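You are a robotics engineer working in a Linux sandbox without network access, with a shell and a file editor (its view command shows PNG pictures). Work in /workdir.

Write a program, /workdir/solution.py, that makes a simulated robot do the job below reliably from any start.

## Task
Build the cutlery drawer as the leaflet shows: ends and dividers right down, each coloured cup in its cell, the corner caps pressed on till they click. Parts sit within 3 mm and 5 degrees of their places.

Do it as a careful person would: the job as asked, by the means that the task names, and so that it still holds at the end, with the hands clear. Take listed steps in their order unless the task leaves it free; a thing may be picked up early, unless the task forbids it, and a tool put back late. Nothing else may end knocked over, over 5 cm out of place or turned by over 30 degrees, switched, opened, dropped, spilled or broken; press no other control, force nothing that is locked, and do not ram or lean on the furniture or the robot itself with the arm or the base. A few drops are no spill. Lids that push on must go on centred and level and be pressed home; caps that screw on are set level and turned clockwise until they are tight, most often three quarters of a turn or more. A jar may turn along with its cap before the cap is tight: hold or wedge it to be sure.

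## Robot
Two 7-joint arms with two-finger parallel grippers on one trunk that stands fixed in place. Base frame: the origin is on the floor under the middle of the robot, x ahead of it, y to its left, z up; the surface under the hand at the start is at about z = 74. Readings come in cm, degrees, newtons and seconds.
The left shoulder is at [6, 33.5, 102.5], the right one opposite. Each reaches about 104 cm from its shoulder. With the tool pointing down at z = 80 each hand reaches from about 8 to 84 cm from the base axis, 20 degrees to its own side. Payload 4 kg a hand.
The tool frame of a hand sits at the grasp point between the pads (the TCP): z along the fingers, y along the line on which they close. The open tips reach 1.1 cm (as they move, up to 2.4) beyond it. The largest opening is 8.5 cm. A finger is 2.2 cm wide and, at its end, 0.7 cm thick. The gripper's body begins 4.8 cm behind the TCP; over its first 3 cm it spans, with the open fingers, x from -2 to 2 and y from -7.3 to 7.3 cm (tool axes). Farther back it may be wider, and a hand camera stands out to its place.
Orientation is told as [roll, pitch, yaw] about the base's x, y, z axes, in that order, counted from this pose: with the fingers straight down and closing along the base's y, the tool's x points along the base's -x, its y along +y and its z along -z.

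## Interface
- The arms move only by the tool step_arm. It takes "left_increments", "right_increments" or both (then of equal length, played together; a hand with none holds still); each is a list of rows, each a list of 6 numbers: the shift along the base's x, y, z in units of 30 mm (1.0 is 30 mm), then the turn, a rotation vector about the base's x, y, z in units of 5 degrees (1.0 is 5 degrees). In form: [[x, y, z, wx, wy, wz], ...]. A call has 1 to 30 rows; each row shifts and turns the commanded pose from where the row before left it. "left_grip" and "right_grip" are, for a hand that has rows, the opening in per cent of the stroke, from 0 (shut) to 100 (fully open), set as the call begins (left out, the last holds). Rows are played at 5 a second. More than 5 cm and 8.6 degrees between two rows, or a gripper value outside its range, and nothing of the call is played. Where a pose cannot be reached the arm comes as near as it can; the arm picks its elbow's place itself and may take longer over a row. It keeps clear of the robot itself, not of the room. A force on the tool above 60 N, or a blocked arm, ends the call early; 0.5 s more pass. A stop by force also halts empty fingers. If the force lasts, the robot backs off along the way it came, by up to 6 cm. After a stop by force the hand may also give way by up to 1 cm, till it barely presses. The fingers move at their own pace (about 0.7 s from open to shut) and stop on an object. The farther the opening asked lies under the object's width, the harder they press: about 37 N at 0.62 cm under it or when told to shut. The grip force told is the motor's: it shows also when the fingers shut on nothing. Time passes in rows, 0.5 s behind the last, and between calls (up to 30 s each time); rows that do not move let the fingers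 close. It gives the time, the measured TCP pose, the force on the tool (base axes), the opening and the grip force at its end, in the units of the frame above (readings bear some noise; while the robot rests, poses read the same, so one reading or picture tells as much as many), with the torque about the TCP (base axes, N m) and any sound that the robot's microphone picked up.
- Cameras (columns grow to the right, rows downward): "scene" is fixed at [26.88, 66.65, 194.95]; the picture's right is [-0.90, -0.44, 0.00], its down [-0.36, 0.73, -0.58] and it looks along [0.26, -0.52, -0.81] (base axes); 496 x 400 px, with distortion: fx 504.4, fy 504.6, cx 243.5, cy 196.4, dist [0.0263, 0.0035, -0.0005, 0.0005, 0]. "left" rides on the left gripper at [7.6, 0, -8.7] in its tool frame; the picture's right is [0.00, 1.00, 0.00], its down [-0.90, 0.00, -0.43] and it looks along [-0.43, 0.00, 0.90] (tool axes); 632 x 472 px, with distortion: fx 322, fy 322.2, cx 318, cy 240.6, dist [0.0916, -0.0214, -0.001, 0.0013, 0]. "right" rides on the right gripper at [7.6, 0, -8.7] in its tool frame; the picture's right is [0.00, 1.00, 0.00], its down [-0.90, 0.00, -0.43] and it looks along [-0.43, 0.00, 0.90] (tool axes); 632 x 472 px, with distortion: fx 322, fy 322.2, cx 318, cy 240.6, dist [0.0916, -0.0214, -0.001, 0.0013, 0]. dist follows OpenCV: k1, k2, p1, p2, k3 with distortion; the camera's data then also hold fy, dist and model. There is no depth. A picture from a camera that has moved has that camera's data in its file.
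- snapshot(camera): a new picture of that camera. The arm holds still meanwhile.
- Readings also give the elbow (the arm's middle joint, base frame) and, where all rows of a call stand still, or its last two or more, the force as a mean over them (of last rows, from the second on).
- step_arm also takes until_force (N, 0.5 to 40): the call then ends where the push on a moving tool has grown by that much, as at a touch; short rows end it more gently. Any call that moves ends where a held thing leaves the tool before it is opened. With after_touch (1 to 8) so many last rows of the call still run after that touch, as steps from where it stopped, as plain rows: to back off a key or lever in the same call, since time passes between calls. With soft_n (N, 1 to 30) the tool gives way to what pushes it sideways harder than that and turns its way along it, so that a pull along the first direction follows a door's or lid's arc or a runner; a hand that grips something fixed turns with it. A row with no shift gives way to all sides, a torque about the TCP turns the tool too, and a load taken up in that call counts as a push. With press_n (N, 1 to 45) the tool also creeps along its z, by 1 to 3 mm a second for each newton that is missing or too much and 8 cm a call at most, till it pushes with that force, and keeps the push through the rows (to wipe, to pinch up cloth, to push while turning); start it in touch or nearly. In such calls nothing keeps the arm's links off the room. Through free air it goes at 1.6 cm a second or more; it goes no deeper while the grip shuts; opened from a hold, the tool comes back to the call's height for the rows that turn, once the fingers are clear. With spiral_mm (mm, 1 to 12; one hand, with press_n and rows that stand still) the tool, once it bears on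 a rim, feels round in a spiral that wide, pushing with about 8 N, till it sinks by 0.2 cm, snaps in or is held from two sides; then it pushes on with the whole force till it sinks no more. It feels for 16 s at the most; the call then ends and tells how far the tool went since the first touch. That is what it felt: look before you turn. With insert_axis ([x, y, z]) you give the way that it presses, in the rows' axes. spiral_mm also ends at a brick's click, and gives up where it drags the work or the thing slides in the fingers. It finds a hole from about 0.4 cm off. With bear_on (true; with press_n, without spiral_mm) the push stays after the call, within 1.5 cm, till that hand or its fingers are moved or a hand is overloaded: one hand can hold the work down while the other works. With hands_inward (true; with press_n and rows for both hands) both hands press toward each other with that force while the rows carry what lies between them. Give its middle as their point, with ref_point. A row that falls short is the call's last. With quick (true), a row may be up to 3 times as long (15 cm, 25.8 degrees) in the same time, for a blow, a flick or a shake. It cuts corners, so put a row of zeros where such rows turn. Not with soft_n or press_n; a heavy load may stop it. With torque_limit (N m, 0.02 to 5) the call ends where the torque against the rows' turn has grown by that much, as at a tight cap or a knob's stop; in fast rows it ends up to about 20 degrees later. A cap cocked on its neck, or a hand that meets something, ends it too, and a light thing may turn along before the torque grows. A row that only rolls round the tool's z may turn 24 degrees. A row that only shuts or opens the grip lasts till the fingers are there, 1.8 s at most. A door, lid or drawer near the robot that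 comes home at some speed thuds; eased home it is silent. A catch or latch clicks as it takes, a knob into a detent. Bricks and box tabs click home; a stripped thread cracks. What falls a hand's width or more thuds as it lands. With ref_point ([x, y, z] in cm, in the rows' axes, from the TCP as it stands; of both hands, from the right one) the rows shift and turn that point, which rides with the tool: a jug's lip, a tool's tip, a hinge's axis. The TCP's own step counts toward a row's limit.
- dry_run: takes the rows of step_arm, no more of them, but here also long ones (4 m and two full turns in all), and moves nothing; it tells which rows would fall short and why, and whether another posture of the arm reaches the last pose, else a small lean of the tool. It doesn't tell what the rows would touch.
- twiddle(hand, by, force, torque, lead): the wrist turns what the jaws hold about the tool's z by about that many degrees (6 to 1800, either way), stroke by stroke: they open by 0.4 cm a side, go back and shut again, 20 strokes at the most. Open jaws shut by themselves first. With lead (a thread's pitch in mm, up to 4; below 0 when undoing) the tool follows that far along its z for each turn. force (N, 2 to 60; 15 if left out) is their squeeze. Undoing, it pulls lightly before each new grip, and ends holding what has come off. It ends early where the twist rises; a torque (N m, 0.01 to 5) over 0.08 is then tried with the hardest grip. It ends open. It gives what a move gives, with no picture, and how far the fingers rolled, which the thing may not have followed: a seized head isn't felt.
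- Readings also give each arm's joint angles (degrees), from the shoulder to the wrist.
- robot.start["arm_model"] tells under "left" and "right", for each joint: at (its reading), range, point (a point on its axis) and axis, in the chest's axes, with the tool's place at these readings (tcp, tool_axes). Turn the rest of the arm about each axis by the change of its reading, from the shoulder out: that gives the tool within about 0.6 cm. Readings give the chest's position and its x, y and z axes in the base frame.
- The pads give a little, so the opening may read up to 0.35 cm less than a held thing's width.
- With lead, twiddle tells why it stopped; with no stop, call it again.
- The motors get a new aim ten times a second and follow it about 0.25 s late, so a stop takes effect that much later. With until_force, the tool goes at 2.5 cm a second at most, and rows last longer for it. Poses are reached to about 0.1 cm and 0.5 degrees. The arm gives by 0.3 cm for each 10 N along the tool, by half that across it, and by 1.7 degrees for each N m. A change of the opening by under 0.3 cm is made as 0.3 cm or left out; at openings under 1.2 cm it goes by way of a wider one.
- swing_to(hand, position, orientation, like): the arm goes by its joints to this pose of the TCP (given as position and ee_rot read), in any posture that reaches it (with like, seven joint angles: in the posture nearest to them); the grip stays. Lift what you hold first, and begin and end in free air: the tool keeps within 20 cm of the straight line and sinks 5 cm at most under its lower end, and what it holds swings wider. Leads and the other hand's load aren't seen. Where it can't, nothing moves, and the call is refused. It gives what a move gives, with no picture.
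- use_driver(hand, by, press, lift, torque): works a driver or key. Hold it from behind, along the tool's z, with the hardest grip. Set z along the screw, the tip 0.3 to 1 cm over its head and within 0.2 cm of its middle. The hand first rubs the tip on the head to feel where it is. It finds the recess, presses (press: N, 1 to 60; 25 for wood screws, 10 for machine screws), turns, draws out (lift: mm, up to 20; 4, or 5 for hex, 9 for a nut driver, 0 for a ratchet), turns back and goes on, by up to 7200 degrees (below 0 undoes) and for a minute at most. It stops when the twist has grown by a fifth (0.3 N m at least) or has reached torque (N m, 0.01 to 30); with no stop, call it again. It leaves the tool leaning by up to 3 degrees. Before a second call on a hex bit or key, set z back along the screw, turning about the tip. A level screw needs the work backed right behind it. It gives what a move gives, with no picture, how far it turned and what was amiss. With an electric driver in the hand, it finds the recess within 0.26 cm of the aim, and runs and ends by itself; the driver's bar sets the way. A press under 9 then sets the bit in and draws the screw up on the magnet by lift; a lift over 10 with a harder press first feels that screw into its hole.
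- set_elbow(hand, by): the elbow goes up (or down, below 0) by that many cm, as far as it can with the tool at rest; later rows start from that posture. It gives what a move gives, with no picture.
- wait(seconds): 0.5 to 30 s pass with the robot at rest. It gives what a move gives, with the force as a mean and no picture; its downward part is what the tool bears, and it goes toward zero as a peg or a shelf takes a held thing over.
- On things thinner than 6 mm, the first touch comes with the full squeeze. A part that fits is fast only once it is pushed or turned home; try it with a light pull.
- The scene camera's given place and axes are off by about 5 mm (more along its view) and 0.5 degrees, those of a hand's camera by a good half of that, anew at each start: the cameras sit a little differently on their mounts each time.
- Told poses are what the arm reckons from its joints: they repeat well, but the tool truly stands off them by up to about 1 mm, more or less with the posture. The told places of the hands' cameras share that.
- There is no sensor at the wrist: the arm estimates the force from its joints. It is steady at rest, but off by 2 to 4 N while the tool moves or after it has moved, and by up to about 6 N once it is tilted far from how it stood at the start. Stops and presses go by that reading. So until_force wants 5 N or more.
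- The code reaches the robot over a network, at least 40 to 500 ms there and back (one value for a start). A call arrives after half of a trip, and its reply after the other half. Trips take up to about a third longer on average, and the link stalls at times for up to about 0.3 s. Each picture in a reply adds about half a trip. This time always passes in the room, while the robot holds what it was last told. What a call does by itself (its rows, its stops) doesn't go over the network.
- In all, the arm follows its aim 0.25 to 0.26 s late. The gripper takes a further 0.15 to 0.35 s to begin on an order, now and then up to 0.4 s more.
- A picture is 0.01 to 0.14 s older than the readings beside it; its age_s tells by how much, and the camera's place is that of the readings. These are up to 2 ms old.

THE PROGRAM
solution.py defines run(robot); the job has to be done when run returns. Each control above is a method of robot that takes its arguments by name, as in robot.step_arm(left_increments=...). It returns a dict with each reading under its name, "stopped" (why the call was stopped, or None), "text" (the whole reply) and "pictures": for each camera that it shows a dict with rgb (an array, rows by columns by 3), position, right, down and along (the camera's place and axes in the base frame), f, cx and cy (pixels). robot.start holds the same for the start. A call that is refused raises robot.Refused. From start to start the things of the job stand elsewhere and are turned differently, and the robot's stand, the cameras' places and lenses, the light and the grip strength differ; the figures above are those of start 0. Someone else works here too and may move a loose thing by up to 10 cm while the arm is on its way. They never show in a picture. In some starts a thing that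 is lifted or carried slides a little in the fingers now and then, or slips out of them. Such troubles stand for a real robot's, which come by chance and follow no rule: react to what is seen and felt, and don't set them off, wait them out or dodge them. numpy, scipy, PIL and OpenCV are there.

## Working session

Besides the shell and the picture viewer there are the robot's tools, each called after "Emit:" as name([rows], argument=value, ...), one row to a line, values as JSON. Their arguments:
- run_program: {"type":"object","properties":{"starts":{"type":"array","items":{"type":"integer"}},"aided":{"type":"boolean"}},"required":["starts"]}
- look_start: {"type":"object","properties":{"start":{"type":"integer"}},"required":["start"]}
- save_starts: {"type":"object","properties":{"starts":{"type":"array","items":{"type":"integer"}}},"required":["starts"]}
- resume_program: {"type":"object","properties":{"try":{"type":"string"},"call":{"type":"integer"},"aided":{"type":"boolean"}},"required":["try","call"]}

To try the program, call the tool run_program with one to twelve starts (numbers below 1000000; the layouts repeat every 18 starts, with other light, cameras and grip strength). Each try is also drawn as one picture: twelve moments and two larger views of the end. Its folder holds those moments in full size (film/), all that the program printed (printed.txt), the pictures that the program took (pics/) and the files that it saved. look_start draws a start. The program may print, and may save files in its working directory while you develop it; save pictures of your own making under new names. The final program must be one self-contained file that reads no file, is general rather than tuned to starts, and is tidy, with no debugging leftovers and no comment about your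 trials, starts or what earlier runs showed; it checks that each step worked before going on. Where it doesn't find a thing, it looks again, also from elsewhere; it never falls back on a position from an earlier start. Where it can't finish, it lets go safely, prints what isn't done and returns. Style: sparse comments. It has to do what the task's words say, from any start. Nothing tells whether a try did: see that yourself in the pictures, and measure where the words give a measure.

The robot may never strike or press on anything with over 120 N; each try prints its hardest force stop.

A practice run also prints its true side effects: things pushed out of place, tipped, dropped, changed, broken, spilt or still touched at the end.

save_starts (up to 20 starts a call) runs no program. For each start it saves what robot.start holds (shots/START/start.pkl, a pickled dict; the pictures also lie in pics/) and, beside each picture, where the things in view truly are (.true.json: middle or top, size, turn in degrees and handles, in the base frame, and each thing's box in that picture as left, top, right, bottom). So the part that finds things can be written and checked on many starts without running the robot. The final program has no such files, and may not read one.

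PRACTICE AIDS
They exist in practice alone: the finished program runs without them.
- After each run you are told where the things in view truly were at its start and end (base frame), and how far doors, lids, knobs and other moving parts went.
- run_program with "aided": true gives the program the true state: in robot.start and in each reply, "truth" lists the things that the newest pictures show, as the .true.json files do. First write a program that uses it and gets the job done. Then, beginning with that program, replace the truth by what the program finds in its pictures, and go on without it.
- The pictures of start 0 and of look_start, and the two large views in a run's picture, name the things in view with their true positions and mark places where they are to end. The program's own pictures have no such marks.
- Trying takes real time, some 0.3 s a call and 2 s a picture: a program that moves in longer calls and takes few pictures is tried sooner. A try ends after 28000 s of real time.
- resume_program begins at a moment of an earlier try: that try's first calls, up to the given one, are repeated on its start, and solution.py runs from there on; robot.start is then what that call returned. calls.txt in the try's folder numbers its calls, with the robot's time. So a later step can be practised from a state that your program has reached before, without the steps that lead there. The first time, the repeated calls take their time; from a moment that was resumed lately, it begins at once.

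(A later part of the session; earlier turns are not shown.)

```bash
cd /workdir/dev; cat src/f_plan.py
```

```text
# ---------------------------------------------------------------- planning

# an edge to grip: a point on it, the way out, the line on which the fingers close, and what is tried there
Edge = collections.namedtuple("Edge", "point out closing width depths alongs leans")
Grasp = collections.namedtuple("Grasp", "cost T width depth seats")
Move = collections.namedtuple("Move", "cost arm grasp start end goal onward", defaults=[None] * 6)
SPREAD, NEAR = (0, 6.4, -6.4), (0, 3.2, -3.2)


def plate_edges(normal, thickness, height, alongs):
    return ([Edge(Z * height, Z, normal, thickness, (3.4,), alongs, 45), Edge(Z * 0, -Z, normal, thickness, (3.4,), SPREAD, 18)]
            + [Edge((out * thickness + Z * height) / 2, out, Z, height, (thickness - 0.07,), SPREAD, 18) for out in (normal, -normal)])


# the first edge of each part is the one by which it is set in
EDGES = {"back": plate_edges(X, 1.2, 6.7, SPREAD), "cross": plate_edges(Y, 0.6, 5.5, SPREAD),
         "long": plate_edges(Y, 0.6, 5.5, (0, 2, -3, -6.4, 8.7, -10)),
         "front": [Edge((-2.3, 0, 9.2), Z, X, 1.6, (2.25,), NEAR, 45), Edge((-1.25, 0, 0), -Z, X, 3.7, (3.0,), NEAR, 18),
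                   Edge((0.6, 0, 3.35), X, Z, 6.7, (1.6,), NEAR, 18), Edge((-6.1, 0, 5.0), -X, Z, 0.8, (2.0,), (0,), 18)],
         "cup": [Edge(Z * 6.6, Z, Y, 5.6, (1.8,), (0,), 45)], "cap": [Edge(Z * 1.3, Z, Y, 2.1, (1.1, 0.75), (0,), 36)]}
# parts that can be gripped from all round: the width, and how far the fingertips go past the middle
ROUND = {"cup": (5.5, (0.6,)), "cap": (2.1, (0.7, 0.38, 0.0))}
CAP_ROLLS = (0, 9, -9, 18, -18, 27, -27)
CUP_DROP, LET_GO, SLACKS = 2.2, 0.9, (2.2, 1.5, 0.8)
REGRIP, HANDOVER = 3.0, 9.0
AIR = np.array([pose(spot, R) for R in Rotation.random(700, 0).as_matrix() for spot in itertools.product((44, 54), (-12, 0, 12), (90, 99))])


def alike(thing, T):
    """The poses in which a thing looks the same."""
    count = {"cross": 2, "cup": 4, "cap": 36}.get(thing.kind, 1)
    return [T @ turn(z=360 * i / count) for i in range(count)]


@functools.lru_cache(None)
def grasps(kind):
    """Tool poses in a part's axes, leaning about the line on which the fingers close."""
    found = []
    for rank, e in enumerate(EDGES[kind]):
        frame = pose(e.point, np.stack([np.cross(e.closing, e.out), e.closing, e.out], 1))
        twists = (0,) if kind in ROUND else (0, 180)
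        for twist, along, depth, lean in itertools.product(twists, e.alongs, e.depths, range(-e.leans, e.leans + 1, 9)):
            slope = np.radians(lean)
            tip = shift(along - 0.5 * depth * np.tan(slope), 0, 1.1 * abs(np.sin(slope)) - depth)
            T = frame @ tip @ pose(R=rot(Y * lean) @ rot(Z * twist) @ DOWN) @ shift(z=-tip_reach(e.width))
            cost = (lean / (12 if rank else 25)) ** 2 + 0.4 * abs(along) + e.depths[0] - depth
            found.append(Grasp(cost, T, e.width, depth, rank == 0))
    if kind in ROUND:
        shape, (width, pasts) = SHAPES[kind], ROUND[kind]
        for angle, past in itertools.product(range(0, 360, 15), pasts):
            T = pose(shape.middle, rot(Y * angle) @ DOWN) @ shift(z=past - tip_reach(width))
            found.append(Grasp(1 + 2 * (pasts[0] - past), T, width, shape.hi.max() / 2 + past + 1, False))
    return found


def release_poses(thing, seat):
    """Where the fingers may let a part go for it to end on its seat, with a cost for each."""
    if thing.kind == "cap":
        return [((roll / 9) ** 2, raised(T, 0.1 + 0.017 * abs(roll)) @ turn(x=roll)) for T in alike(thing, seat) for roll in CAP_ROLLS]
    return [(0, raised(T, CUP_DROP * (thing.kind == "cup"))) for T in alike(thing, seat)]


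def backed_off(tool, distance):
    """The tool drawn back off a thing: as nearly upward as its fingers allow."""
    return pose(unit(Z - tool[:3, 1] * tool[2, 1]) * distance) @ tool


def effort(arm, tools, mishaps=()):
    """The cost of working at these poses, more where it has gone wrong before."""
    cost = (strain(arm.hand, tools) + strain(arm.hand, raised(tools, 8))) / 2 + 4 * tools[..., 2, 1] ** 2
    for T in mishaps:
        cost = cost + 3 * np.exp(-(((tools - T)[..., :3, :] / (0.6, 0.6, 0.6, 3)) ** 2).sum((-1, -2)))
    return cost


def above_table(tools, width):
    boxes = hand_shape(round(width, 1)).boxes
    up = tools[..., 2, :3]
    return tools[..., 2, 3] - TABLE + (up @ boxes.mean(2).T - np.abs(up) @ np.ptp(boxes, axis=2).T / 2).min(-1)


def fits_in(tool, widths, obstacles, margin=0.1):
    """Whether the hand has room at these openings and distances off the pose."""
    return all(clearance(apply(backed_off(tool, off), hand_shape(round(min(width, OPEN), 1)).skin), obstacles, 0.8) >= margin + off / 12
               for width, off in widths)


def opening(tool, grasp, obstacles):
    """The widest opening with which the fingers get round a thing, or None."""
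    for width in np.minimum(np.add(grasp.width, SLACKS), OPEN):
        if fits_in(tool, ((grasp.width, 0), (width, 0), (width, 3)), obstacles) and above_table(tool, width) > 0:
            return width
    return None


def can_let_go(tool, grasp, obstacles):
    return fits_in(tool, ((grasp.width + LET_GO, 0.25), (grasp.width, 0), (grasp.width + LET_GO, 3)), obstacles)


def free_places(thing, table, obstacles):
    """Poses on the known part of the table that a part may be put down in, with a cost for each."""
    spots = np.argwhere(table[::4, ::4]) * 4.0 - 100
    room = cv2.distanceTransform((terrain(obstacles) < TABLE + 0.2).astype(np.uint8), cv2.DIST_L2, 3)
    places = []
    lying = round(tilt_of(thing.T) / 90) * 90
    for roll in {0, 90 * bool(lying), lying} if thing.kind in ROUND else {0}:
        yaws = range(0, 360, 20) if roll == 90 or thing.kind not in ROUND else (0, 30, 60)[:3 if thing.kind == "cup" else 1]
        for spot, rest in itertools.product(spots, [turn(z=yaw) @ resting(thing, roll) for yaw in yaws]):
            T = shift(*spot) @ rest
            under = cells(apply(T, thing.shape.skin[::7]))
            free = room[under].min()
            if free > (3.5 if thing.kind in ROUND else 2.2) and table[under].mean() > 0.9:
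                places.append((max(0, 6 - free) / 2 + norm(gap(T, thing.T)[:2]) / 40, T))
    return places


class Planner:
    """Finds the first move of the cheapest chain of grips that gets a part to one of its goals."""

    def __init__(self, arms, thing):
        self.thing, self.holder = thing, next((arm for arm in arms if arm.load is thing), None)
        self.obstacles = [t for t in arms[0].things if t is not thing and not t.lost]
        self.grips = [(arm, grasp) for arm in arms for grasp in grasps(thing.kind)]
        if self.holder:
            self.takes = [(np.inf, None)] * len(self.grips) + [(0, thing.T)]
            self.grips.append((self.holder, self.holder.grasp._replace(cost=0, T=self.holder.hold)))
        else:
            self.takes = [self.easiest(*grip, [(0, T) for T in alike(thing, thing.T)], True) for grip in self.grips]
        self.fees = np.array([grasp.cost for _, grasp in self.grips])
        self.first = self.fees + [cost for cost, _ in self.takes]
        self.meetings = {}

    def costs(self, arm, grasp, poses, taking):
        tools = poses @ grasp.T
        clear = above_table(tools, grasp.width) > (0.02 if taking or self.thing.kind != "cap" else -0.3)
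        return np.where(clear, effort(arm, tools, self.thing.mishaps), np.inf)

    def easiest(self, arm, grasp, places, taking):
        """The cheapest of the places at which the arm can take the part that way, or let it go."""
        costs = self.costs(arm, grasp, np.array([T for _, T in places]), taking) + [cost for cost, _ in places]
        best = (np.inf, None)
        for i in np.argsort(costs):
            if costs[i] >= best[0]:
                break
            tool = places[i][1] @ grasp.T
            width = opening(tool, grasp, self.obstacles) if taking else can_let_go(tool, grasp, self.obstacles)
            cost = costs[i] + (2 * max(0, min(OPEN, grasp.width + 1.5) - width) if taking and width else 0)
            if width and cost < best[0]:
                best = (cost, places[i][1])
        return best

    def move(self, g, cost, end, goal, onward=None):
        return Move(cost, *self.grips[g], self.takes[g][1], end, goal, onward)

    def put_away(self, table):
        cost, T = self.easiest(*self.grips[-1], free_places(self.thing, table, self.obstacles) or [(np.inf, np.eye(4))], False)
        return self.move(-1, cost, "table", T)

    def meeting(self, give, take):
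        """Where in the air one grip can pass the part to the other, and the cost."""
        (giver, old), (taker, new) = self.grips[give], self.grips[take]
        hand = Thing("hand", "pads", old.T)
        hand.shape = hand_shape(round(min(old.width + 1.5, OPEN), 1))
        skin = hand_shape(round(new.width + SLACKS[0], 1)).skin
        if clearance(np.vstack([apply(new.T @ shift(z=-off), skin) for off in (0, 4)]), [hand], 1) < 0.9:
            return np.inf, None
        costs = self.aloft(give) + self.aloft(take)
        for i in np.argsort(costs)[:20]:
            tools = AIR[i] @ old.T, AIR[i] @ new.T
            points = np.r_[apply(AIR[i], self.thing.shape.skin), apply(tools[0], hand.shape.skin), apply(tools[1], skin)]
            ours, theirs = balls(giver.hand, tools[0]), balls(taker.hand, tools[1] @ shift(z=-10))
            if (costs[i] < np.inf and min(clearance(points, self.obstacles), points[:, 2].min() - TABLE) > 2.5
                    and ball_gap(ours, theirs) > 0.5 and ball_gap(ours[7:], balls(taker.hand, tools[1])[7:]) > 4
                    and strain(taker.hand, tools[1] @ shift(z=-10)) < np.inf):
                return HANDOVER + costs[i], AIR[i]
        return np.inf, None

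    @functools.lru_cache(None)
    def aloft(self, g):
        arm, grasp = self.grips[g]
        tools = AIR @ grasp.T
        slant = 1 + tools[:, 2, 2]
        return np.where(slant < 0.8, strain(arm.hand, tools) + 3 * slant ** 2 + (AIR[:, 2, 3] - TABLE) / 25, np.inf)

    def plan(self, goals, table):
        puts = [self.easiest(arm, grasp, goals, False) if grasp.seats else (np.inf, None) for arm, grasp in self.grips]
        last = np.array([cost for cost, _ in puts])
        g = np.argmin(self.first + last)
        direct = self.move(g, self.first[g] + last[g], "seat", puts[g][1])
        places = direct.cost > 6 and self.first.min() + last.min() < np.inf and free_places(self.thing, table, self.obstacles)
        if not places:
            return direct
        poses = np.array([alike(self.thing, T)[::3 if self.thing.kind == "cap" else 1] for _, T in places])
        lay, lift = (np.array([self.costs(*grip, poses, taking) for grip in self.grips]) for taking in (False, True))
        tolls = np.array([cost for cost, _ in places]) + REGRIP + 2 * (self.thing.kind in ("cross", "long"))
        passes = self.passes()
        for _ in range(400):
            to_go, laying, lifting = last, lay.min(2), lift.min(2)
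            for _ in range(3):
                onward = lifting + (self.fees + to_go)[:, None]
                by_table = laying + onward.min(0) + tolls
                to_go = np.minimum(last, by_table.min(1))
            by_air = passes + self.fees + to_go
            g = np.argmin(self.first + np.minimum(to_go, by_air.min(1)))
            total, take = self.first[g] + min(to_go[g], by_air[g].min()), np.argmin(by_air[g])
            if total >= direct.cost:
                break
            move, sound = None, True
            if by_air[g, take] < to_go[g]:
                if (g, take) not in self.meetings:
                    passes[g, take], self.meetings[g, take] = self.meeting(g, take)
                    continue
                move, g = self.move(g, total, "air", self.meetings[g, take], self.grips[take][1]), take
            for _ in range(3):
                if sound and to_go[g] < last[g]:
                    s = np.argmin(by_table[g])
                    h = np.argmin(onward[:, s])
                    a, b = np.argmin(lay[g, s]), np.argmin(lift[h, s])
                    move = move or self.move(g, total, "table", poses[s, a])
                    if not can_let_go(poses[s, a] @ self.grips[g][1].T, self.grips[g][1], self.obstacles):
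                        lay[g, s, a], sound = np.inf, False
                    if not opening(poses[s, b] @ self.grips[h][1].T, self.grips[h][1], self.obstacles):
                        lift[h, s, b], sound = np.inf, False
                    tolls[s] += not sound
                    g = h
            if sound and move:
                return move
        return direct

    def passes(self):
        """The least that passing the part from each grip to each other one may cost."""
        passes = np.full((len(self.grips),) * 2, np.inf)
        for give, take in itertools.product(np.flatnonzero(self.first < np.inf), range(len(self.grips) - bool(self.holder))):
            (giver, old), (taker, new) = self.grips[give], self.grips[take]
            if self.thing.kind not in ROUND and giver is not taker and new.seats and not old.seats and norm(gap(old.T, new.T)[:3]) > 5:
                passes[give, take] = HANDOVER + (self.aloft(give) + self.aloft(take)).min()
        return passes
```

```bash
cd /workdir/dev; sed -n 1,270p src/g_job.py
```

```text
# ---------------------------------------------------------------- the job

AREA = ((18, 102), (-74, 66))
# target, heading, elevation and distance of the left hand's views; the right hand's are their mirror images
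SURVEY = (((64, 12, 78), 15, 58, 44), ((54, 36, 76), 75, 66, 42), ((62, 30, 76), 180, 88, 43),
          ((42, 6, 75), -90, 80, 36), ((60, 12, 78), -90, 60, 44))
PARTS = [("front", "front")] + [(paint + " cup", paint) for paint in CUPS] + [("long divider", "long")] * 2 \
    + [("cross divider", "cross")] * 2 + [("back", "back")] + [("corner cap", "cap")] * 4
SEARCH = ((0, 62), (90, 58), (-90, 58), (180, 82), (45, 42), (-45, 42))
# sideways tries when a part catches on its way in
NUDGES = [(0, 0), (0, 0), (0.2, 0), (-0.2, 0), (0, 0.2), (0, -0.2), (0.38, 0), (-0.38, 0), (0, 0.38), (0, -0.38)]
VANTAGES = np.array([viewing((0, 0, 0), *way) for way in
                     np.random.default_rng(0).uniform((0, 22, 25, -45, -20), (360, 66, 50, 45, 20), (4000, 5))])
SEATED = 0.2
AT_SEAT = {False: (0.3, 0.3, 0.3, 2.0, 2.0, 2.0), True: (0.3, 0.3, 0.3, 2.0, 2.0, 0.1)}


class Step:
    def __init__(self, name, paint, seat):
        self.name, self.paint, self.seat, self.part = name, paint, seat, None
        self.clicked, self.done = False, False


def steps_of(cups):
    return ([Step("the back", "back", shift(END_AT, 0, FLOOR) @ HALF_TURN), Step("the front", "front", shift(-END_AT, 0, FLOOR))]
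            + [Step("a cross divider", "cross", shift(x, 0, FLOOR) @ turn(z=90)) for x in CROSS_AT[::-1]]
            + [Step("a long divider", "long", shift(0, y, FLOOR)) for y in (LONG_AT, -LONG_AT)]
            + [Step(f"the {paint} cup", paint, shift(15.1, y, FLOOR)) for paint, y in zip(cups, (6.4, 0, -6.4))]
            + [Step("a corner cap", "cap", shift(x, y, RIM)) for x in (PIN_X, -PIN_X) for y in (PIN_Y, -PIN_Y)])


def feet(thing):
    """The corners of the foot that goes into the seat."""
    if thing.kind == "cap":
        return np.zeros((1, 3))
    if thing.kind == "front":
        return np.array([(0, -9.65, 0), (0, 9.65, 0)])
    return thing.shape.corners[::2]


def press_spots(thing):
    """Where a fingertip may push a part down."""
    top = np.array(EDGES[thing.kind][0].point, float)
    if thing.kind == "cup":
        return [top + rot(Z * 90 * k) @ X * 2.67 for k in range(4)]
    return [top + np.cross(EDGES[thing.kind][0].closing, Z) * along for along in ((8.7, -8.7) if thing.kind == "long" else (1.5, -1.5))]


def offset_from(thing, T):
    """How far the foot is above that pose, at most and at least, and how far beside it."""
    miss = apply(thing.T, feet(thing)) - apply(T, feet(thing))
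    return miss[:, 2].max(), miss[:, 2].min(), np.linalg.norm(miss[:, :2], axis=1).max()


class Builder:
    def __init__(self, robot):
        self.things = []
        self.arms = [Arm(robot, hand, self.things) for hand in HANDS]
        self.arms[0].mate, self.arms[1].mate = self.arms[::-1]
        self.shell, self.steps, self.missing = None, [], []
        self.table = np.zeros((230, 230), np.uint8)

    def scene(self):
        return [t for t in self.things if not t.lost]

    def sweep(self, nudge=(0, 0, 0), swing=0):
        """Pictures of the whole table."""
        views = []
        for arm in self.arms:
            side = SIDE[arm.hand]
            arm.mate.park()
            for target, heading, elevation, distance in SURVEY:
                with contextlib.suppress(Trouble):
                    arm.travel(viewing(np.add(target, nudge) * (1, side, 1), (heading + swing) * side, elevation, distance), OPEN)
                    views.append(arm.look())
        self.arms[1].park()
        return views

    def survey(self):
        self.shell = Thing("shell", "shell", None)
        leaflet = Thing("leaflet", "leaflet")
        parts = [Thing(name, "cup" if paint in CUPS else paint, None, paint=paint) for name, paint in PARTS]
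        views, cups = [], None
        for nudge, swing in (((0, 0, 0), 0), ((-7, 6, 0), 25), ((4, -6, 0), -20)):
            views += self.sweep(nudge, swing)
            for view in views:
                if not view.camera.error.any():
                    find_pads(view)
                    fit([view], [], reaches=(3, 2), calibrate=True)
            learn_table(views)
            if not self.things and find(views, self.shell, [shift(z=TABLE)], [], AREA):
                fit(views, [self.shell], reaches=(4, 3, 2), calibrate=True)
                find_leaflet(views, leaflet, self.shell)
                self.things += [self.shell, leaflet]
            for part in parts:
                rest = shift(z=TABLE + 0.5 * (part.kind in ("long", "cross")))
                if self.things and part not in self.things and find(views, part, [rest], self.things, AREA):
                    self.things.append(part)
            cups = self.things and read_plan(views, leaflet, self.things)
            if cups and all(part in self.things for part in parts):
                break
        if not cups:
            raise Trouble("the shell or the leaflet is not to be found")
        for kind, name in (("long", "long stand"), ("cross", "short stand")):
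            dividers = [t for t in self.things if t.kind == kind]
            if dividers:
                self.things.append(Thing(name, name, None))
                find_stand(views, self.things[-1], dividers, self.things[:-1])
        fit(views, [t for t in self.things if t.kind in DABS], self.things, (3, 2, 2), calibrate=True)
        for t in self.things: dbg("found", t.name, t.T[:3, 3], yaw_of(t.T), evidence(views, t, self.things)[1])  # dbg
        dbg("cams", cups, [a.camera.error for a in self.arms])  # dbg
        corners = np.vstack([apply(t.T, t.shape.corners) for t in self.things if t is not leaflet])
        cv2.fillConvexPoly(self.table, cv2.convexHull(np.int32(np.c_[cells(corners)[::-1]])), 1)
        self.things += [part for part in parts if part not in self.things]
        self.steps = steps_of(cups)

    def watch(self, arm, thing, depth=0.0, skip=0):
        """Takes the arm's camera to where it best pins down a thing, also once the other hand has lowered it."""
        mate, scene = arm.mate, self.scene()
        poses = pose(apply(thing.T, thing.shape.middle) - Z * depth / 2) @ VANTAGES
        taken = np.r_[balls(mate.hand, mate.T, mate.elbow), balls(mate.hand, raised(mate.T, -depth))]
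        clear = (T for T in poses[strain(arm.hand, poses) < 3] if ball_gap(balls(arm.hand, T), taken) > 4.5)
        poses = [T for T in itertools.islice(clear, 110) if arm.room([T], OPEN) > 2.5]
        costs = np.array([strain(arm.hand, T) for T in poses])
        for sunk in {0, depth}:
            with mate.supposed_at(raised(mate.T, -sunk)), mate.slack() if mate.load else thing.loosened(AT_SEAT[thing.kind == "cap"]):
                own = insight(mate.imagine(mate.T), thing, scene) if mate.load else 0
                costs = costs + 4 * np.log([doubt(own + insight(arm.imagine(T), thing, scene), thing) + 0.01 for T in poses])
        if DEBUG: self.ranked = [(costs[i], poses[i]) for i in np.argsort(costs)]; return  # dbg
        return any(arm.visit(poses[i]) for i in np.argsort(costs)[skip:skip + 12])

    def known(self, thing):
        return [t for t in self.scene() if t is not thing and t not in thing.riders]

    def search(self, thing):
        """Looks for a lost thing round where it last was, and then all over the table."""
        last, views, free = thing.T, [], [arm for arm in self.arms if not arm.load]

        def look_through(area, supports):
            rests = [shift(z=TABLE)] if thing is self.shell else tumbles(thing, supports)
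            mark = find(views, thing, rests, self.known(thing), area, 12, thing is not self.shell) if len(views) > 1 else 0
            dbg("   search", len(STATES) - 1, len(views), thing.name, mark, *([apply(thing.T, thing.shape.middle), yaw_of(thing.T), tilt_of(thing.T)] if mark else []))  # dbg
            if mark and thing.kind == "back" and last is not None:
                thing.T = min((thing.T, flips(thing)[1]), key=lambda T: norm(gap(last, T)[3:]) + tilt_of(T))
            thing.T = thing.T if mark else last
            return mark

        if last is not None:
            centre = np.r_[apply(last, thing.shape.middle)[:2], TABLE + 2]
            for arm in sorted(free, key=lambda a: norm(SHOULDER[a.hand] - centre)):
                arm.mate.park()
                views += [arm.look() for heading, elevation in SEARCH if arm.visit(viewing(centre, heading, elevation, 37))]
                follow_knocks(views, self.known(thing), apply(shift(z=TABLE - last[2, 3]) @ last, thing.shape.skin[::9]))
                if look_through(centre[:2, None] + (-24, 24), (0, 1.5) if thing.kind not in ROUND else (0,)) > 0.75:
                    return
        if thing.lost and len(free) > 1:
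            views += self.sweep(np.random.default_rng(len(thing.mishaps)).uniform(-5, 5, 3) * (1, 1, 0))
            look_through(AREA, (0, 1.5, 6.8))
        if thing.lost:
            thing.mishaps.append(np.eye(4))

    def confirm(self, views, thing, steady=True):
        before = thing.T
        mark = track(views, thing, self.scene(), steady=steady)
        dbg("   seen", len(STATES) - 1, thing.name, thing.T[:3, 3], yaw_of(thing.T), mark)  # dbg
        if mark < ENOUGH.get(thing.kind, 0.5) - 0.1:
            thing.T, thing.lost = before, True
            raise Trouble(f"the {thing.name} is not where it was")

    def close_on(self, arm, thing, grasp):
        arm.grip(max(0, grasp.width - (0.45 if thing.kind == "cup" else 0.8)))
        dbg("   gripped", arm.width, grasp.width)  # dbg
        if not -0.45 < arm.width - grasp.width < 0.3:
            raise Trouble(f"the grip on the {thing.name} failed")

    def pick(self, move, thing):
        arm, grasp = move.arm, move.grasp
        thing.T = move.start
        width = opening(thing.T @ grasp.T, grasp, self.known(thing))
        thing.mishaps.append(thing.T @ grasp.T)
        arm.mate.park()
        arm.travel(backed_off(thing.T @ grasp.T, 11), OPEN)
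        self.confirm([arm.look()], thing)
        try:
            arm.play([arm.T] * 2 + between(arm.T, backed_off(thing.T @ grasp.T, max(grasp.depth, 1) + 1.2), 1.5), width, until_force=8)
            self.confirm([arm.look()], thing)
            tool = thing.T @ grasp.T
            above = backed_off(tool, grasp.depth + 0.8)
            arm.play(between(arm.T, above, 0.5) + between(above, tool, 0.45) + [tool], until_force=7)
            dbg("   round", gap(arm.T, tool))  # dbg
            if norm(gap(arm.T, tool)[:3]) > 0.35:
                raise Trouble(f"the fingers do not get round the {thing.name}")
            self.close_on(arm, thing, grasp)
        except Trouble:
            arm.grip(width)
            arm.line(backed_off(arm.T, grasp.depth + 2), 1.0)
            thing.lost = True
            raise
        thing.mishaps.pop()
        arm.take(thing, grasp)
        arm.line(backed_off(arm.T, 2.5), 0.8)

    def measure(self, arm, watched, with_shell=True):
        """Finds the load in the fingers, and the shell, as the holding arm reckons."""
        thing, views = arm.load, [arm.look()] + ([arm.mate.look()] if watched else [])
        views[-1].sway, views[0].sway = (0.1, 0.1), (0.005, 0.005)
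        shell, scene, before = self.shell, self.scene(), thing.T
        if thing.kind == "cap":
            thing.T, frame, spans = arm.T @ inv(arm.grasp.T), pose(thing.T[:3, 3]), (0, 0, 1.0, 0, 0, 0)
        else:
            frame, spans = arm.T @ shift(z=1), (1.0, 0, 1.4, 0, 8, 0)
        with arm.slack(), shell.loosened((1, 1, 0.1, 0.12, 0.12, 4)):
            if with_shell:
                shell.T = standing(*shell.T[:2, 3], yaw_of(shell.T))
                self.confirm(views, shell, False)
            mark = track(views, thing, scene, frame, spans)
            fit(views, [thing] + [shell] * with_shell, scene, (3, 2, 2))
        dbg("   in hand", mark, gap(before, thing.T), views[-1].error)  # dbg
        if mark < 0.35:
            thing.T = before
            if thing.kind != "cap":
                raise Trouble(f"the {thing.name} is not to be seen in the fingers")
        arm.hold = inv(thing.T) @ arm.T

    def set_in(self, arm, place):
        """Lowers the load to a pose in the shell's axes, stage by stage under both cameras."""
        thing, nudges, goal = arm.load, iter(NUDGES[1:]), place
        entry = (PIN_TOP if thing.kind == "cap" else RIM) - goal[2, 3]
        stages = {"cap": (-0.9,), "cup": (entry - 2, 0), "long": (entry - 0.9, 3.1, 1.6, -0.35)}.get(thing.kind, (entry - 0.9, 2.5, -0.35))

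        def aim(height):
            return raised(self.shell.T @ goal, height) @ arm.hold

        arm.travel(aim(entry + 2.2))
        watched = self.watch(arm.mate, thing, entry + 1.6, 3 * len(thing.mishaps) - 3)
        stopped, tolerance = False, 0.11
        for _ in range(26):
            self.measure(arm, watched)
            high, low, aside = offset_from(thing, self.shell.T @ goal)
            dbg("   at", high, low, aside, gap(thing.T, self.shell.T @ goal))  # dbg
            if high < (0.35 if thing.kind == "cup" else 0.14 + 0.1 * stopped) and aside < 0.35 and thing.kind != "cap":
                return
            outside = low > entry - 0.25 or thing.kind == "cap"
            if low < entry + 0.3 and (aside > 0.6 or outside):
                arm.line(raised(arm.T, entry + 0.8 - low), 0.8)
                goal = shift(*next(nudges, NUDGES[0])) @ place
                height = entry + 0.8
            elif outside and high < entry + 1.3 and aside < tolerance and high - low < 2 * tolerance:
                height = stages[0]
            elif outside:
                height, tolerance = entry + 0.8, tolerance + 0.025
            elif stopped or high - low > 0.5:
                height = high + 0.9
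            else:
                height = next(h for h in stages if h < low - 0.6 or h == stages[-1])
            if posture(arm.hand, aim(height))[0] > STRETCH + 0.7:
                raise Trouble(f"the place of the {thing.name} is out of reach")
            if height > high - 0.2 or height > entry:
                stopped = arm.line(aim(height), 0.8, 2)
                continue
            brink = aim(min(low, max(height + 0.9, 0.9 if thing.kind == "cap" else 0.4)))
            stopped = arm.play(between(arm.T, brink, 0.45) + between(brink, aim(height), 0.15) + [aim(height)], until_force=8)
            if thing.kind == "cap": dbg("   cap at", offset_from(thing, self.shell.T @ goal))  # dbg
            if thing.kind == "cap" and ("snap" in arm.heard or offset_from(thing, self.shell.T @ goal)[0] < 0.3):
                return
        raise Trouble(f"the {thing.name} does not go in")

    def let_go(self, arm):
        arm.load = None
        arm.grip(arm.grasp.width + LET_GO)
```

```bash
cd /workdir/dev; sed -n 270,510p src/g_job.py; cat mk.sh dbghead.py sub.py sc.py res.py
```

```text
        arm.grip(arm.grasp.width + LET_GO)
        clear = raised(arm.T, arm.grasp.depth + 1)
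        arm.play(between(arm.T, clear, 0.8) + between(clear, within_reach(arm.hand, raised(arm.T, 9)), 2))

    def put_down(self, arm, T):
        thing = arm.load
        arm.travel(raised(T, 2.5) @ arm.hold)
        if thing.kind not in ROUND:
            with contextlib.suppress(Trouble):
                self.measure(arm, self.watch(arm.mate, thing), False)
        if thing.lost:
            raise Trouble(f"the {thing.name} slipped out")
        if not arm.line(raised(T, 1.0) @ arm.hold, 0.45, until_force=8):
            arm.line(raised(T, -0.3) @ arm.hold, 0.15, until_force=6)
        dbg("   down", gap(T, thing.T))  # dbg
        if not arm.grasp.seats:
            arm.line(raised(arm.T, 0.25), 0.15)
        self.let_go(arm)
        thing.T, thing.lost = T, bool(not arm.grasp.seats or tilt_of(T) > 1)

    def hand_over(self, giver, T, grasp):
        """Passes the load to the other hand."""
        thing, taker = giver.load, giver.mate
        taker.park()
        giver.travel(T @ giver.hold)
        taker.travel(thing.T @ grasp.T @ shift(z=-10), OPEN)
        width = grasp.width + SLACKS[0]
        try:
            self.measure(giver, True, False)
            tool = thing.T @ grasp.T
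            taker.play([taker.T] * 3 + between(taker.T, tool @ shift(z=-grasp.depth - 2), 1.2), width, until_force=8)
            taker.line(tool, 0.5, until_force=7)
            dbg("   round", gap(taker.T, tool))  # dbg
            if norm(gap(taker.T, tool)[:3]) > 0.5:
                raise Trouble(f"the fingers do not get round the {thing.name}")
            self.close_on(taker, thing, grasp)
        except Trouble:
            taker.grip(width)
            taker.line(T @ grasp.T @ shift(z=-10), 1.2)
            raise
        giver.load = None
        taker.take(thing, grasp)
        giver.grip(giver.grasp.width + 1.5)
        giver.line(giver.T @ shift(z=-10), 1.2)
        giver.park()

    def inspect(self, views, thing, seat):
        """Finds a part at its seat; tells how far above and beside it it is."""
        shell, scene = self.shell, self.scene()
        for view in views:
            view.sway = (0.07, 0.07)
        with shell.loosened((1, 1, 0.1, 0.12, 0.12, 4)), thing.loosened(AT_SEAT[thing.kind == "cap"]):
            self.confirm(views, shell, False)
            thing.T = shell.T @ seat
            mark = track(views, thing, scene, thing.T, (0.4, 0.4, 2.2 if thing.kind == "cup" else 1.2, 0, 0, 0))
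            fit(views, [shell, thing], scene, (3, 2, 2))
        high, _, aside = offset_from(thing, shell.T @ seat)
        dbg("   inspect", thing.name, mark, high, aside, gap(shell.T @ seat, thing.T))  # dbg
        return (high, aside) if mark > 0.35 else (np.inf, np.inf)

    def bear_on(self, arm, touch, forces):
        """Pushes down at a pose, harder each time, till there is a click or the tips slide; gives the push."""
        arm.play([arm.T] * 3 + between(arm.T, raised(touch, 0.9), 1.0) + [raised(touch, 0.9)], 0)
        idle = arm.force
        arm.line(raised(touch, -0.8), 0.15, until_force=8)
        dbg("   touched", gap(touch, arm.T)[:3], arm.force)  # dbg
        for force in forces:
            slid = gap(touch, arm.T)
            if "snap" in arm.heard or norm(slid[:2]) > 0.4 or slid[2] < -2.5 or arm.play([arm.T] * 8, press_n=force, insert_axis=[0, 0, -1]):
                break
            dbg("   pressed", force, gap(touch, arm.T)[:3], arm.force)  # dbg
        push = idle - arm.force
        arm.line(raised(arm.T, 1.8), 0.6)
        return push

    def press(self, thing, spot, forces):
        """Pushes down on a spot of a part with the shut fingertips; tells whether it clicked."""
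        options = []
        for arm, twist, lean, heading in itertools.product(self.arms, range(0, 360, 90), (0, 12, 18, 24, 32), range(-45, 46, 15)):
            R = rot(Z * heading) @ rot(Y * -lean) @ rot(Z * twist) @ DOWN
            hold = pose(R=R) @ shift(*-np.r_[np.clip(-R[2, :2] / 0.15, -1, 1) * (0.95, 0.6), tip_reach(0)])
            tool = pose(apply(thing.T, spot)) @ hold
            options.append((effort(arm, tool, thing.mishaps) - 4 * R[2, 1] ** 2 + lean / 10 + 0.3 * arm.parked(), arm, hold))
        for cost, arm, hold in sorted(options, key=lambda o: o[0]):
            if cost < np.inf and fits_in(pose(apply(thing.T, spot)) @ hold, ((0, 0), (0, 3)), self.known(thing), 0.2):
                break
        else:
            raise Trouble(f"the {thing.name} cannot be pressed")
        thing.mishaps.append(pose(apply(thing.T, spot)) @ hold)
        arm.travel(pose(apply(thing.T, spot) + Z * 7) @ hold, 4.5)
        self.confirm([arm.look()], self.shell)
        touch, arm.heard = pose(apply(thing.T, spot)) @ hold, ""
        if thing.kind == "cap" and hold[2, 2] > -0.99:
            # a tip's edge tilts the cap unless the arm's slanting push is aimed through the pin
            push = self.bear_on(arm, shift(*-0.4 * unit(hold[:2, 2])) @ touch, (15,))
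            slant = push[:2] / max(-push[2], 10)
            touch = shift(*-unit(slant) * min(norm(slant), 0.55)) @ touch
            dbg("   slant", slant)  # dbg
        if "snap" not in arm.heard:
            self.bear_on(arm, touch, forces)
        arm.line(within_reach(arm.hand, raised(touch, 8)))
        arm.grip(OPEN)
        return "snap" in arm.heard

    def next_move(self, step):
        """The part to use for a step, and what to do with it first."""
        for thing in self.things:
            if thing.lost and len(thing.mishaps) < 12 and (thing.T is not None and thing not in self.missing or thing is self.shell):
                self.search(thing)
                self.missing += [thing] * thing.lost
        if self.shell.lost:
            raise Trouble("the shell is not to be found")
        loose = [arm.load for arm in self.arms if arm.load] or [t for t in self.things if t.paint == step.paint and t.seat is None]
        if all(t.lost for t in loose):
            self.search(loose[0])
        planners, goals = [Planner(self.arms, t) for t in loose if not t.lost], release_poses(loose[0], self.shell.T @ step.seat)
        if not planners:
            raise Trouble(f"the {loose[0].name} is not to be found")
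        move, planner = min(((p.plan(goals, self.table), p) for p in planners), key=lambda m: m[0].cost)
        if move.cost == np.inf and planner.holder:
            move = planner.put_away(self.table)
        dbg(" plan", step.name, move.cost, move.arm.hand, move.end, move.grasp.width, move.goal is not None and move.goal[:3, 3])  # dbg
        if move.cost == np.inf:
            planner.thing.lost = not planner.holder
            raise Trouble(f"there is no way to bring the {planner.thing.name} to its place")
        return planner.thing, move

    def bring(self, step):
        """Gets a part to the step's seat, with fresh grips on the way if one grip cannot do."""
        for _ in range(7):
            thing, move = self.next_move(step)
            arm, place = move.arm, inv(self.shell.T) @ move.goal
            if not arm.load:
                self.pick(move, thing)
            thing.mishaps.append(move.goal @ arm.hold)
            arm.heard = ""
            if move.end == "seat":
                self.set_in(arm, place)
                self.let_go(arm)
            elif move.end == "table":
                self.put_down(arm, move.goal)
            else:
                self.hand_over(arm, move.goal, move.onward)
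            thing.mishaps.pop()
            if move.end == "seat":
                step.part, step.clicked = thing, "snap" in arm.heard
                step.seat = thing.seat = min(alike(thing, step.seat), key=lambda T: norm(gap(T, place)[3:]))
                self.shell.riders.append(thing)
                return
        raise Trouble(f"the {thing.name} does not get to its place")

    def settle(self, step):
        """Makes sure that the step's part is right down, and a cap clicked on."""
        thing = step.part
        for attempt in range(4):
            near = [arm for arm in self.arms if not arm.parked()]
            if attempt or not near:
                near = [arm for arm in self.arms if self.watch(arm, thing, skip=2 * attempt)]
            high, aside = self.inspect([arm.look() for arm in near], thing, step.seat)
            if high < np.inf:
                thing.seat = inv(self.shell.T) @ thing.T
            if high < (0.45 if thing.kind == "cap" else SEATED) and aside < 0.3 and (thing.kind != "cap" or step.clicked):
                thing.seat = thing.seat if thing.kind == "cup" else step.seat
                thing.T, step.done = self.shell.T @ thing.seat, True
                return
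            if thing.kind == "cap" and high < 0.45 and aside < 0.4:
                thing.seat = raised(step.seat, 0.1)
                step.clicked = self.press(thing, Z * 1.3, (24, 31, 38, 45))
            elif attempt and thing.kind != "cap" and high < 2.5 and aside < 0.5:
                self.press(thing, max(press_spots(thing), key=lambda spot: apply(thing.T, spot)[2]), (8 + 6 * attempt,))
            elif attempt:
                break
        if thing.kind == "cap" and high < 0.45 and aside < 0.3:
            raise Trouble(f"the {thing.name} has not clicked")
        self.shell.riders.remove(thing)
        step.part, thing.seat, thing.lost = None, None, True
        raise Trouble(f"the {thing.name} is not in its place")

    def carry_out(self, step):
        for _ in range(9):
            checkpoint(self, step)  # dbg
            try:
                if self.shell.lost:
                    self.search(self.shell)
                if not step.part:
                    self.bring(step)
                self.settle(step)
                return True
            except Trouble as trouble:
                print(f"Trying again with {step.name}: {trouble}.")
                dbg("!!", trouble)  # dbg
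        return False

    def build(self):
        for step in self.steps:
            if not step.done and not self.carry_out(step) and step.paint in ("back", "front", "cross", "long"):
                break

    def withdraw(self):
        """Puts down what is still held and takes both hands away."""
        for arm in self.arms:
            with contextlib.suppress(Trouble):
                if arm.load:
                    move = Planner(self.arms, arm.load).put_away(self.table)
                    if move.cost < np.inf:
                        self.put_down(arm, move.goal)
        for arm in self.arms:
            with contextlib.suppress(Trouble):
                arm.park()

    def review(self):
        """A last look at the whole drawer; tells whether a part has to be seen to again."""
        views = [arm.look() for arm in self.arms
                 if arm.visit(viewing(self.shell.T[:3, 3] + (0, 15 * SIDE[arm.hand], 6), -10 * SIDE[arm.hand], 55, 46))]
        self.confirm(views, self.shell, False)
        for step in self.steps: dbg("   review", step.name, step.done and np.round(evidence(views, step.part, self.scene()), 2))  # dbg
        amiss = [step for step in self.steps if step.done and evidence(views, step.part, self.scene())[0] < -12]
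        for step in amiss:
            step.done = False
        return bool(amiss)


def run(robot):
    builder = Builder(robot)
    try:
        builder.survey()
        builder.build()
        builder.withdraw()
        if builder.review():
            builder.build()
            builder.withdraw()
    except Trouble as trouble:
        print(f"Not done: {trouble}.")
        builder.withdraw()
    for step in builder.steps:
        if not step.done:
            print(f"Not done: {step.name} is not in its place.")
#!/bin/sh
cd /workdir/dev; (cat src/a_base.py dbghead.py; for f in src/[b-z]_*.py; do echo; echo; cat $f; done; [ -n "$1" ] && cat $1) > ../solution.py; python3 -c "import ast;ast.parse(open('../solution.py').read())"
import pickle, time
np.set_printoptions(precision=2, suppress=True, linewidth=200)
def dbg(*a):
    with open('log.txt', 'a') as f: print(*[round(float(x), 2) if isinstance(x, (float, np.floating)) else x for x in a], file=f)
DEBUG = False
STATES = []
MARKS = []
def freeze(things):
    sh = [t for t in things if t.kind == 'shell']
    return [dict(name=t.name, kind=t.kind, paint=t.paint, T=t.T, lost=t.lost, seat=t.seat, rider=bool(sh) and t in sh[0].riders) for t in things]
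def dump(arm):
    STATES.append(dict(hand=arm.hand, things=freeze(arm.things), error=arm.camera.error, tone=arm.camera.table_tone, width=arm.width, mate=(arm.mate.T, arm.mate.width),
                       load=arm.things.index(arm.load) if arm.load else None, hold=arm.hold))
    pickle.dump((STATES, MARKS), open('state.pkl', 'wb'))
def checkpoint(b, step):
    MARKS.append(dict(step=[s is step for s in b.steps].index(True), things=freeze(b.things), cams=[(a.camera.error, a.camera.table_tone) for a in b.arms], spots=b.table, clock=b.arms[0].clock))
    pickle.dump((STATES, MARKS), open('state.pkl', 'wb'))
    dbg('==', len(MARKS) - 1, step.name, 'clock', b.arms[0].clock, 'cpu', round(time.process_time()))
def sub(f,a,b):
    s=open(f).read(); assert s.count(a)==1,(f,s.count(a),a); open(f,'w').write(s.replace(a,b))
def between_marks(f,a,z,b):
    s=open(f).read(); i=s.index(a); j=s.index(z,i) if z else len(s); open(f,'w').write(s[:i]+b+s[j:])
A,B,C,D,E,F,G=['src/'+n+'.py' for n in 'a_base b_shapes c_fit d_find e_arms f_plan g_job'.split()]
# brief of runs: python3 sc.py 031
import sys,glob,re
for d in sorted(glob.glob('../runs/'+sys.argv[1]+'*')):
    L=open(d+'/log.txt').read().split('\n'); print('#####',d[8:],'layout',int(d.split('start')[1])%18,'snaps',sum('snap' in l for l in L),[l for l in L if l.startswith('==')][-1])
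    step='';n=0;cf=0
    for k,l in enumerate(L):
        if l.startswith('=='):
            if n>8 or cf>3: print('   ',step,'measures',n,'cannot',cf)
            step=l[:36];n=0;cf=0
        n+=l.startswith('   at'); cf+='cannot follow' in l
        if re.search('!!|search|dropped|miss|short|blocked|limit|thud',l) or l.startswith(' plan') and ' seat ' not in l: print('  ',k,l.strip()[:150])
    print('   review',[float(re.search(r'\[ *(\S+)',l).group(1)) for l in L if 'review' in l and '[' in l])
# usage: res.py RUN VIEWINDEX body.py  -> builds ../solution.py that resumes at that snapshot; prints the call number
import sys,pickle,base64,os,glob,numpy as np
run,i,body=sys.argv[1],int(sys.argv[2]),sys.argv[3]
ST,MK=pickle.load(open(f'../runs/{run}/state.pkl','rb'))
calls=[l.split() for l in open(f'../runs/{run}/calls.txt')]
call=[c for c in calls if c[-1]=='snapshot'][i]
cams={}
for s in ST[:i+40]:
    if s['hand'] not in cams or s is ST[i] or s['hand']!=ST[i]['hand']: cams[s['hand']]=(s['error'],s['tone'])
mark=[m for m in MK if m['clock']<=float(call[1])][-1]
blob=base64.b64encode(pickle.dumps(dict(s=ST[i],cams=cams,spots=mark['spots'],step=mark['step']))).decode()
open('tail_res.py','w').write(f'''

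def restore(robot):
    import base64
    d=pickle.loads(base64.b64decode("{blob}"))
    b=Builder(robot); s=d['s']
    for f in s['things']:
        t=Thing(f['name'],f['kind'],f['T'],paint=f['paint']); t.lost=bool(f['lost']); t.seat=f['seat']; b.things.append(t)
        if f['rider']: b.things[0].riders.append(t)
    b.shell=b.things[0]; b.table=d['spots']; b.steps=steps_of(CUPS); b.at=d['step']
    for a in b.arms:
        a.camera.error,a.camera.table_tone=d['cams'][a.hand]
        a.look()
        if a.hand==s['hand'] and s['load'] is not None:
            t=b.things[s['load']]; g=min(grasps(t.kind),key=lambda g:norm(gap(g.T,s['hold'])/(1,1,1,10,10,10))); a.take(t,g); a.hold=s['hold']; a.squeezed=a.width
    for st in b.steps[:b.at]:
        c=[t for t in b.shell.riders if t.paint==st.paint]
        if c: st.part=min(c,key=lambda t:norm(t.seat[:3,3]-st.seat[:3,3])); st.done=st.clicked=True; st.seat=st.part.seat
    return b
'''+open(body).read())
os.system('./mk.sh tail_res.py'); print('call',call,'step',mark['step'])
```

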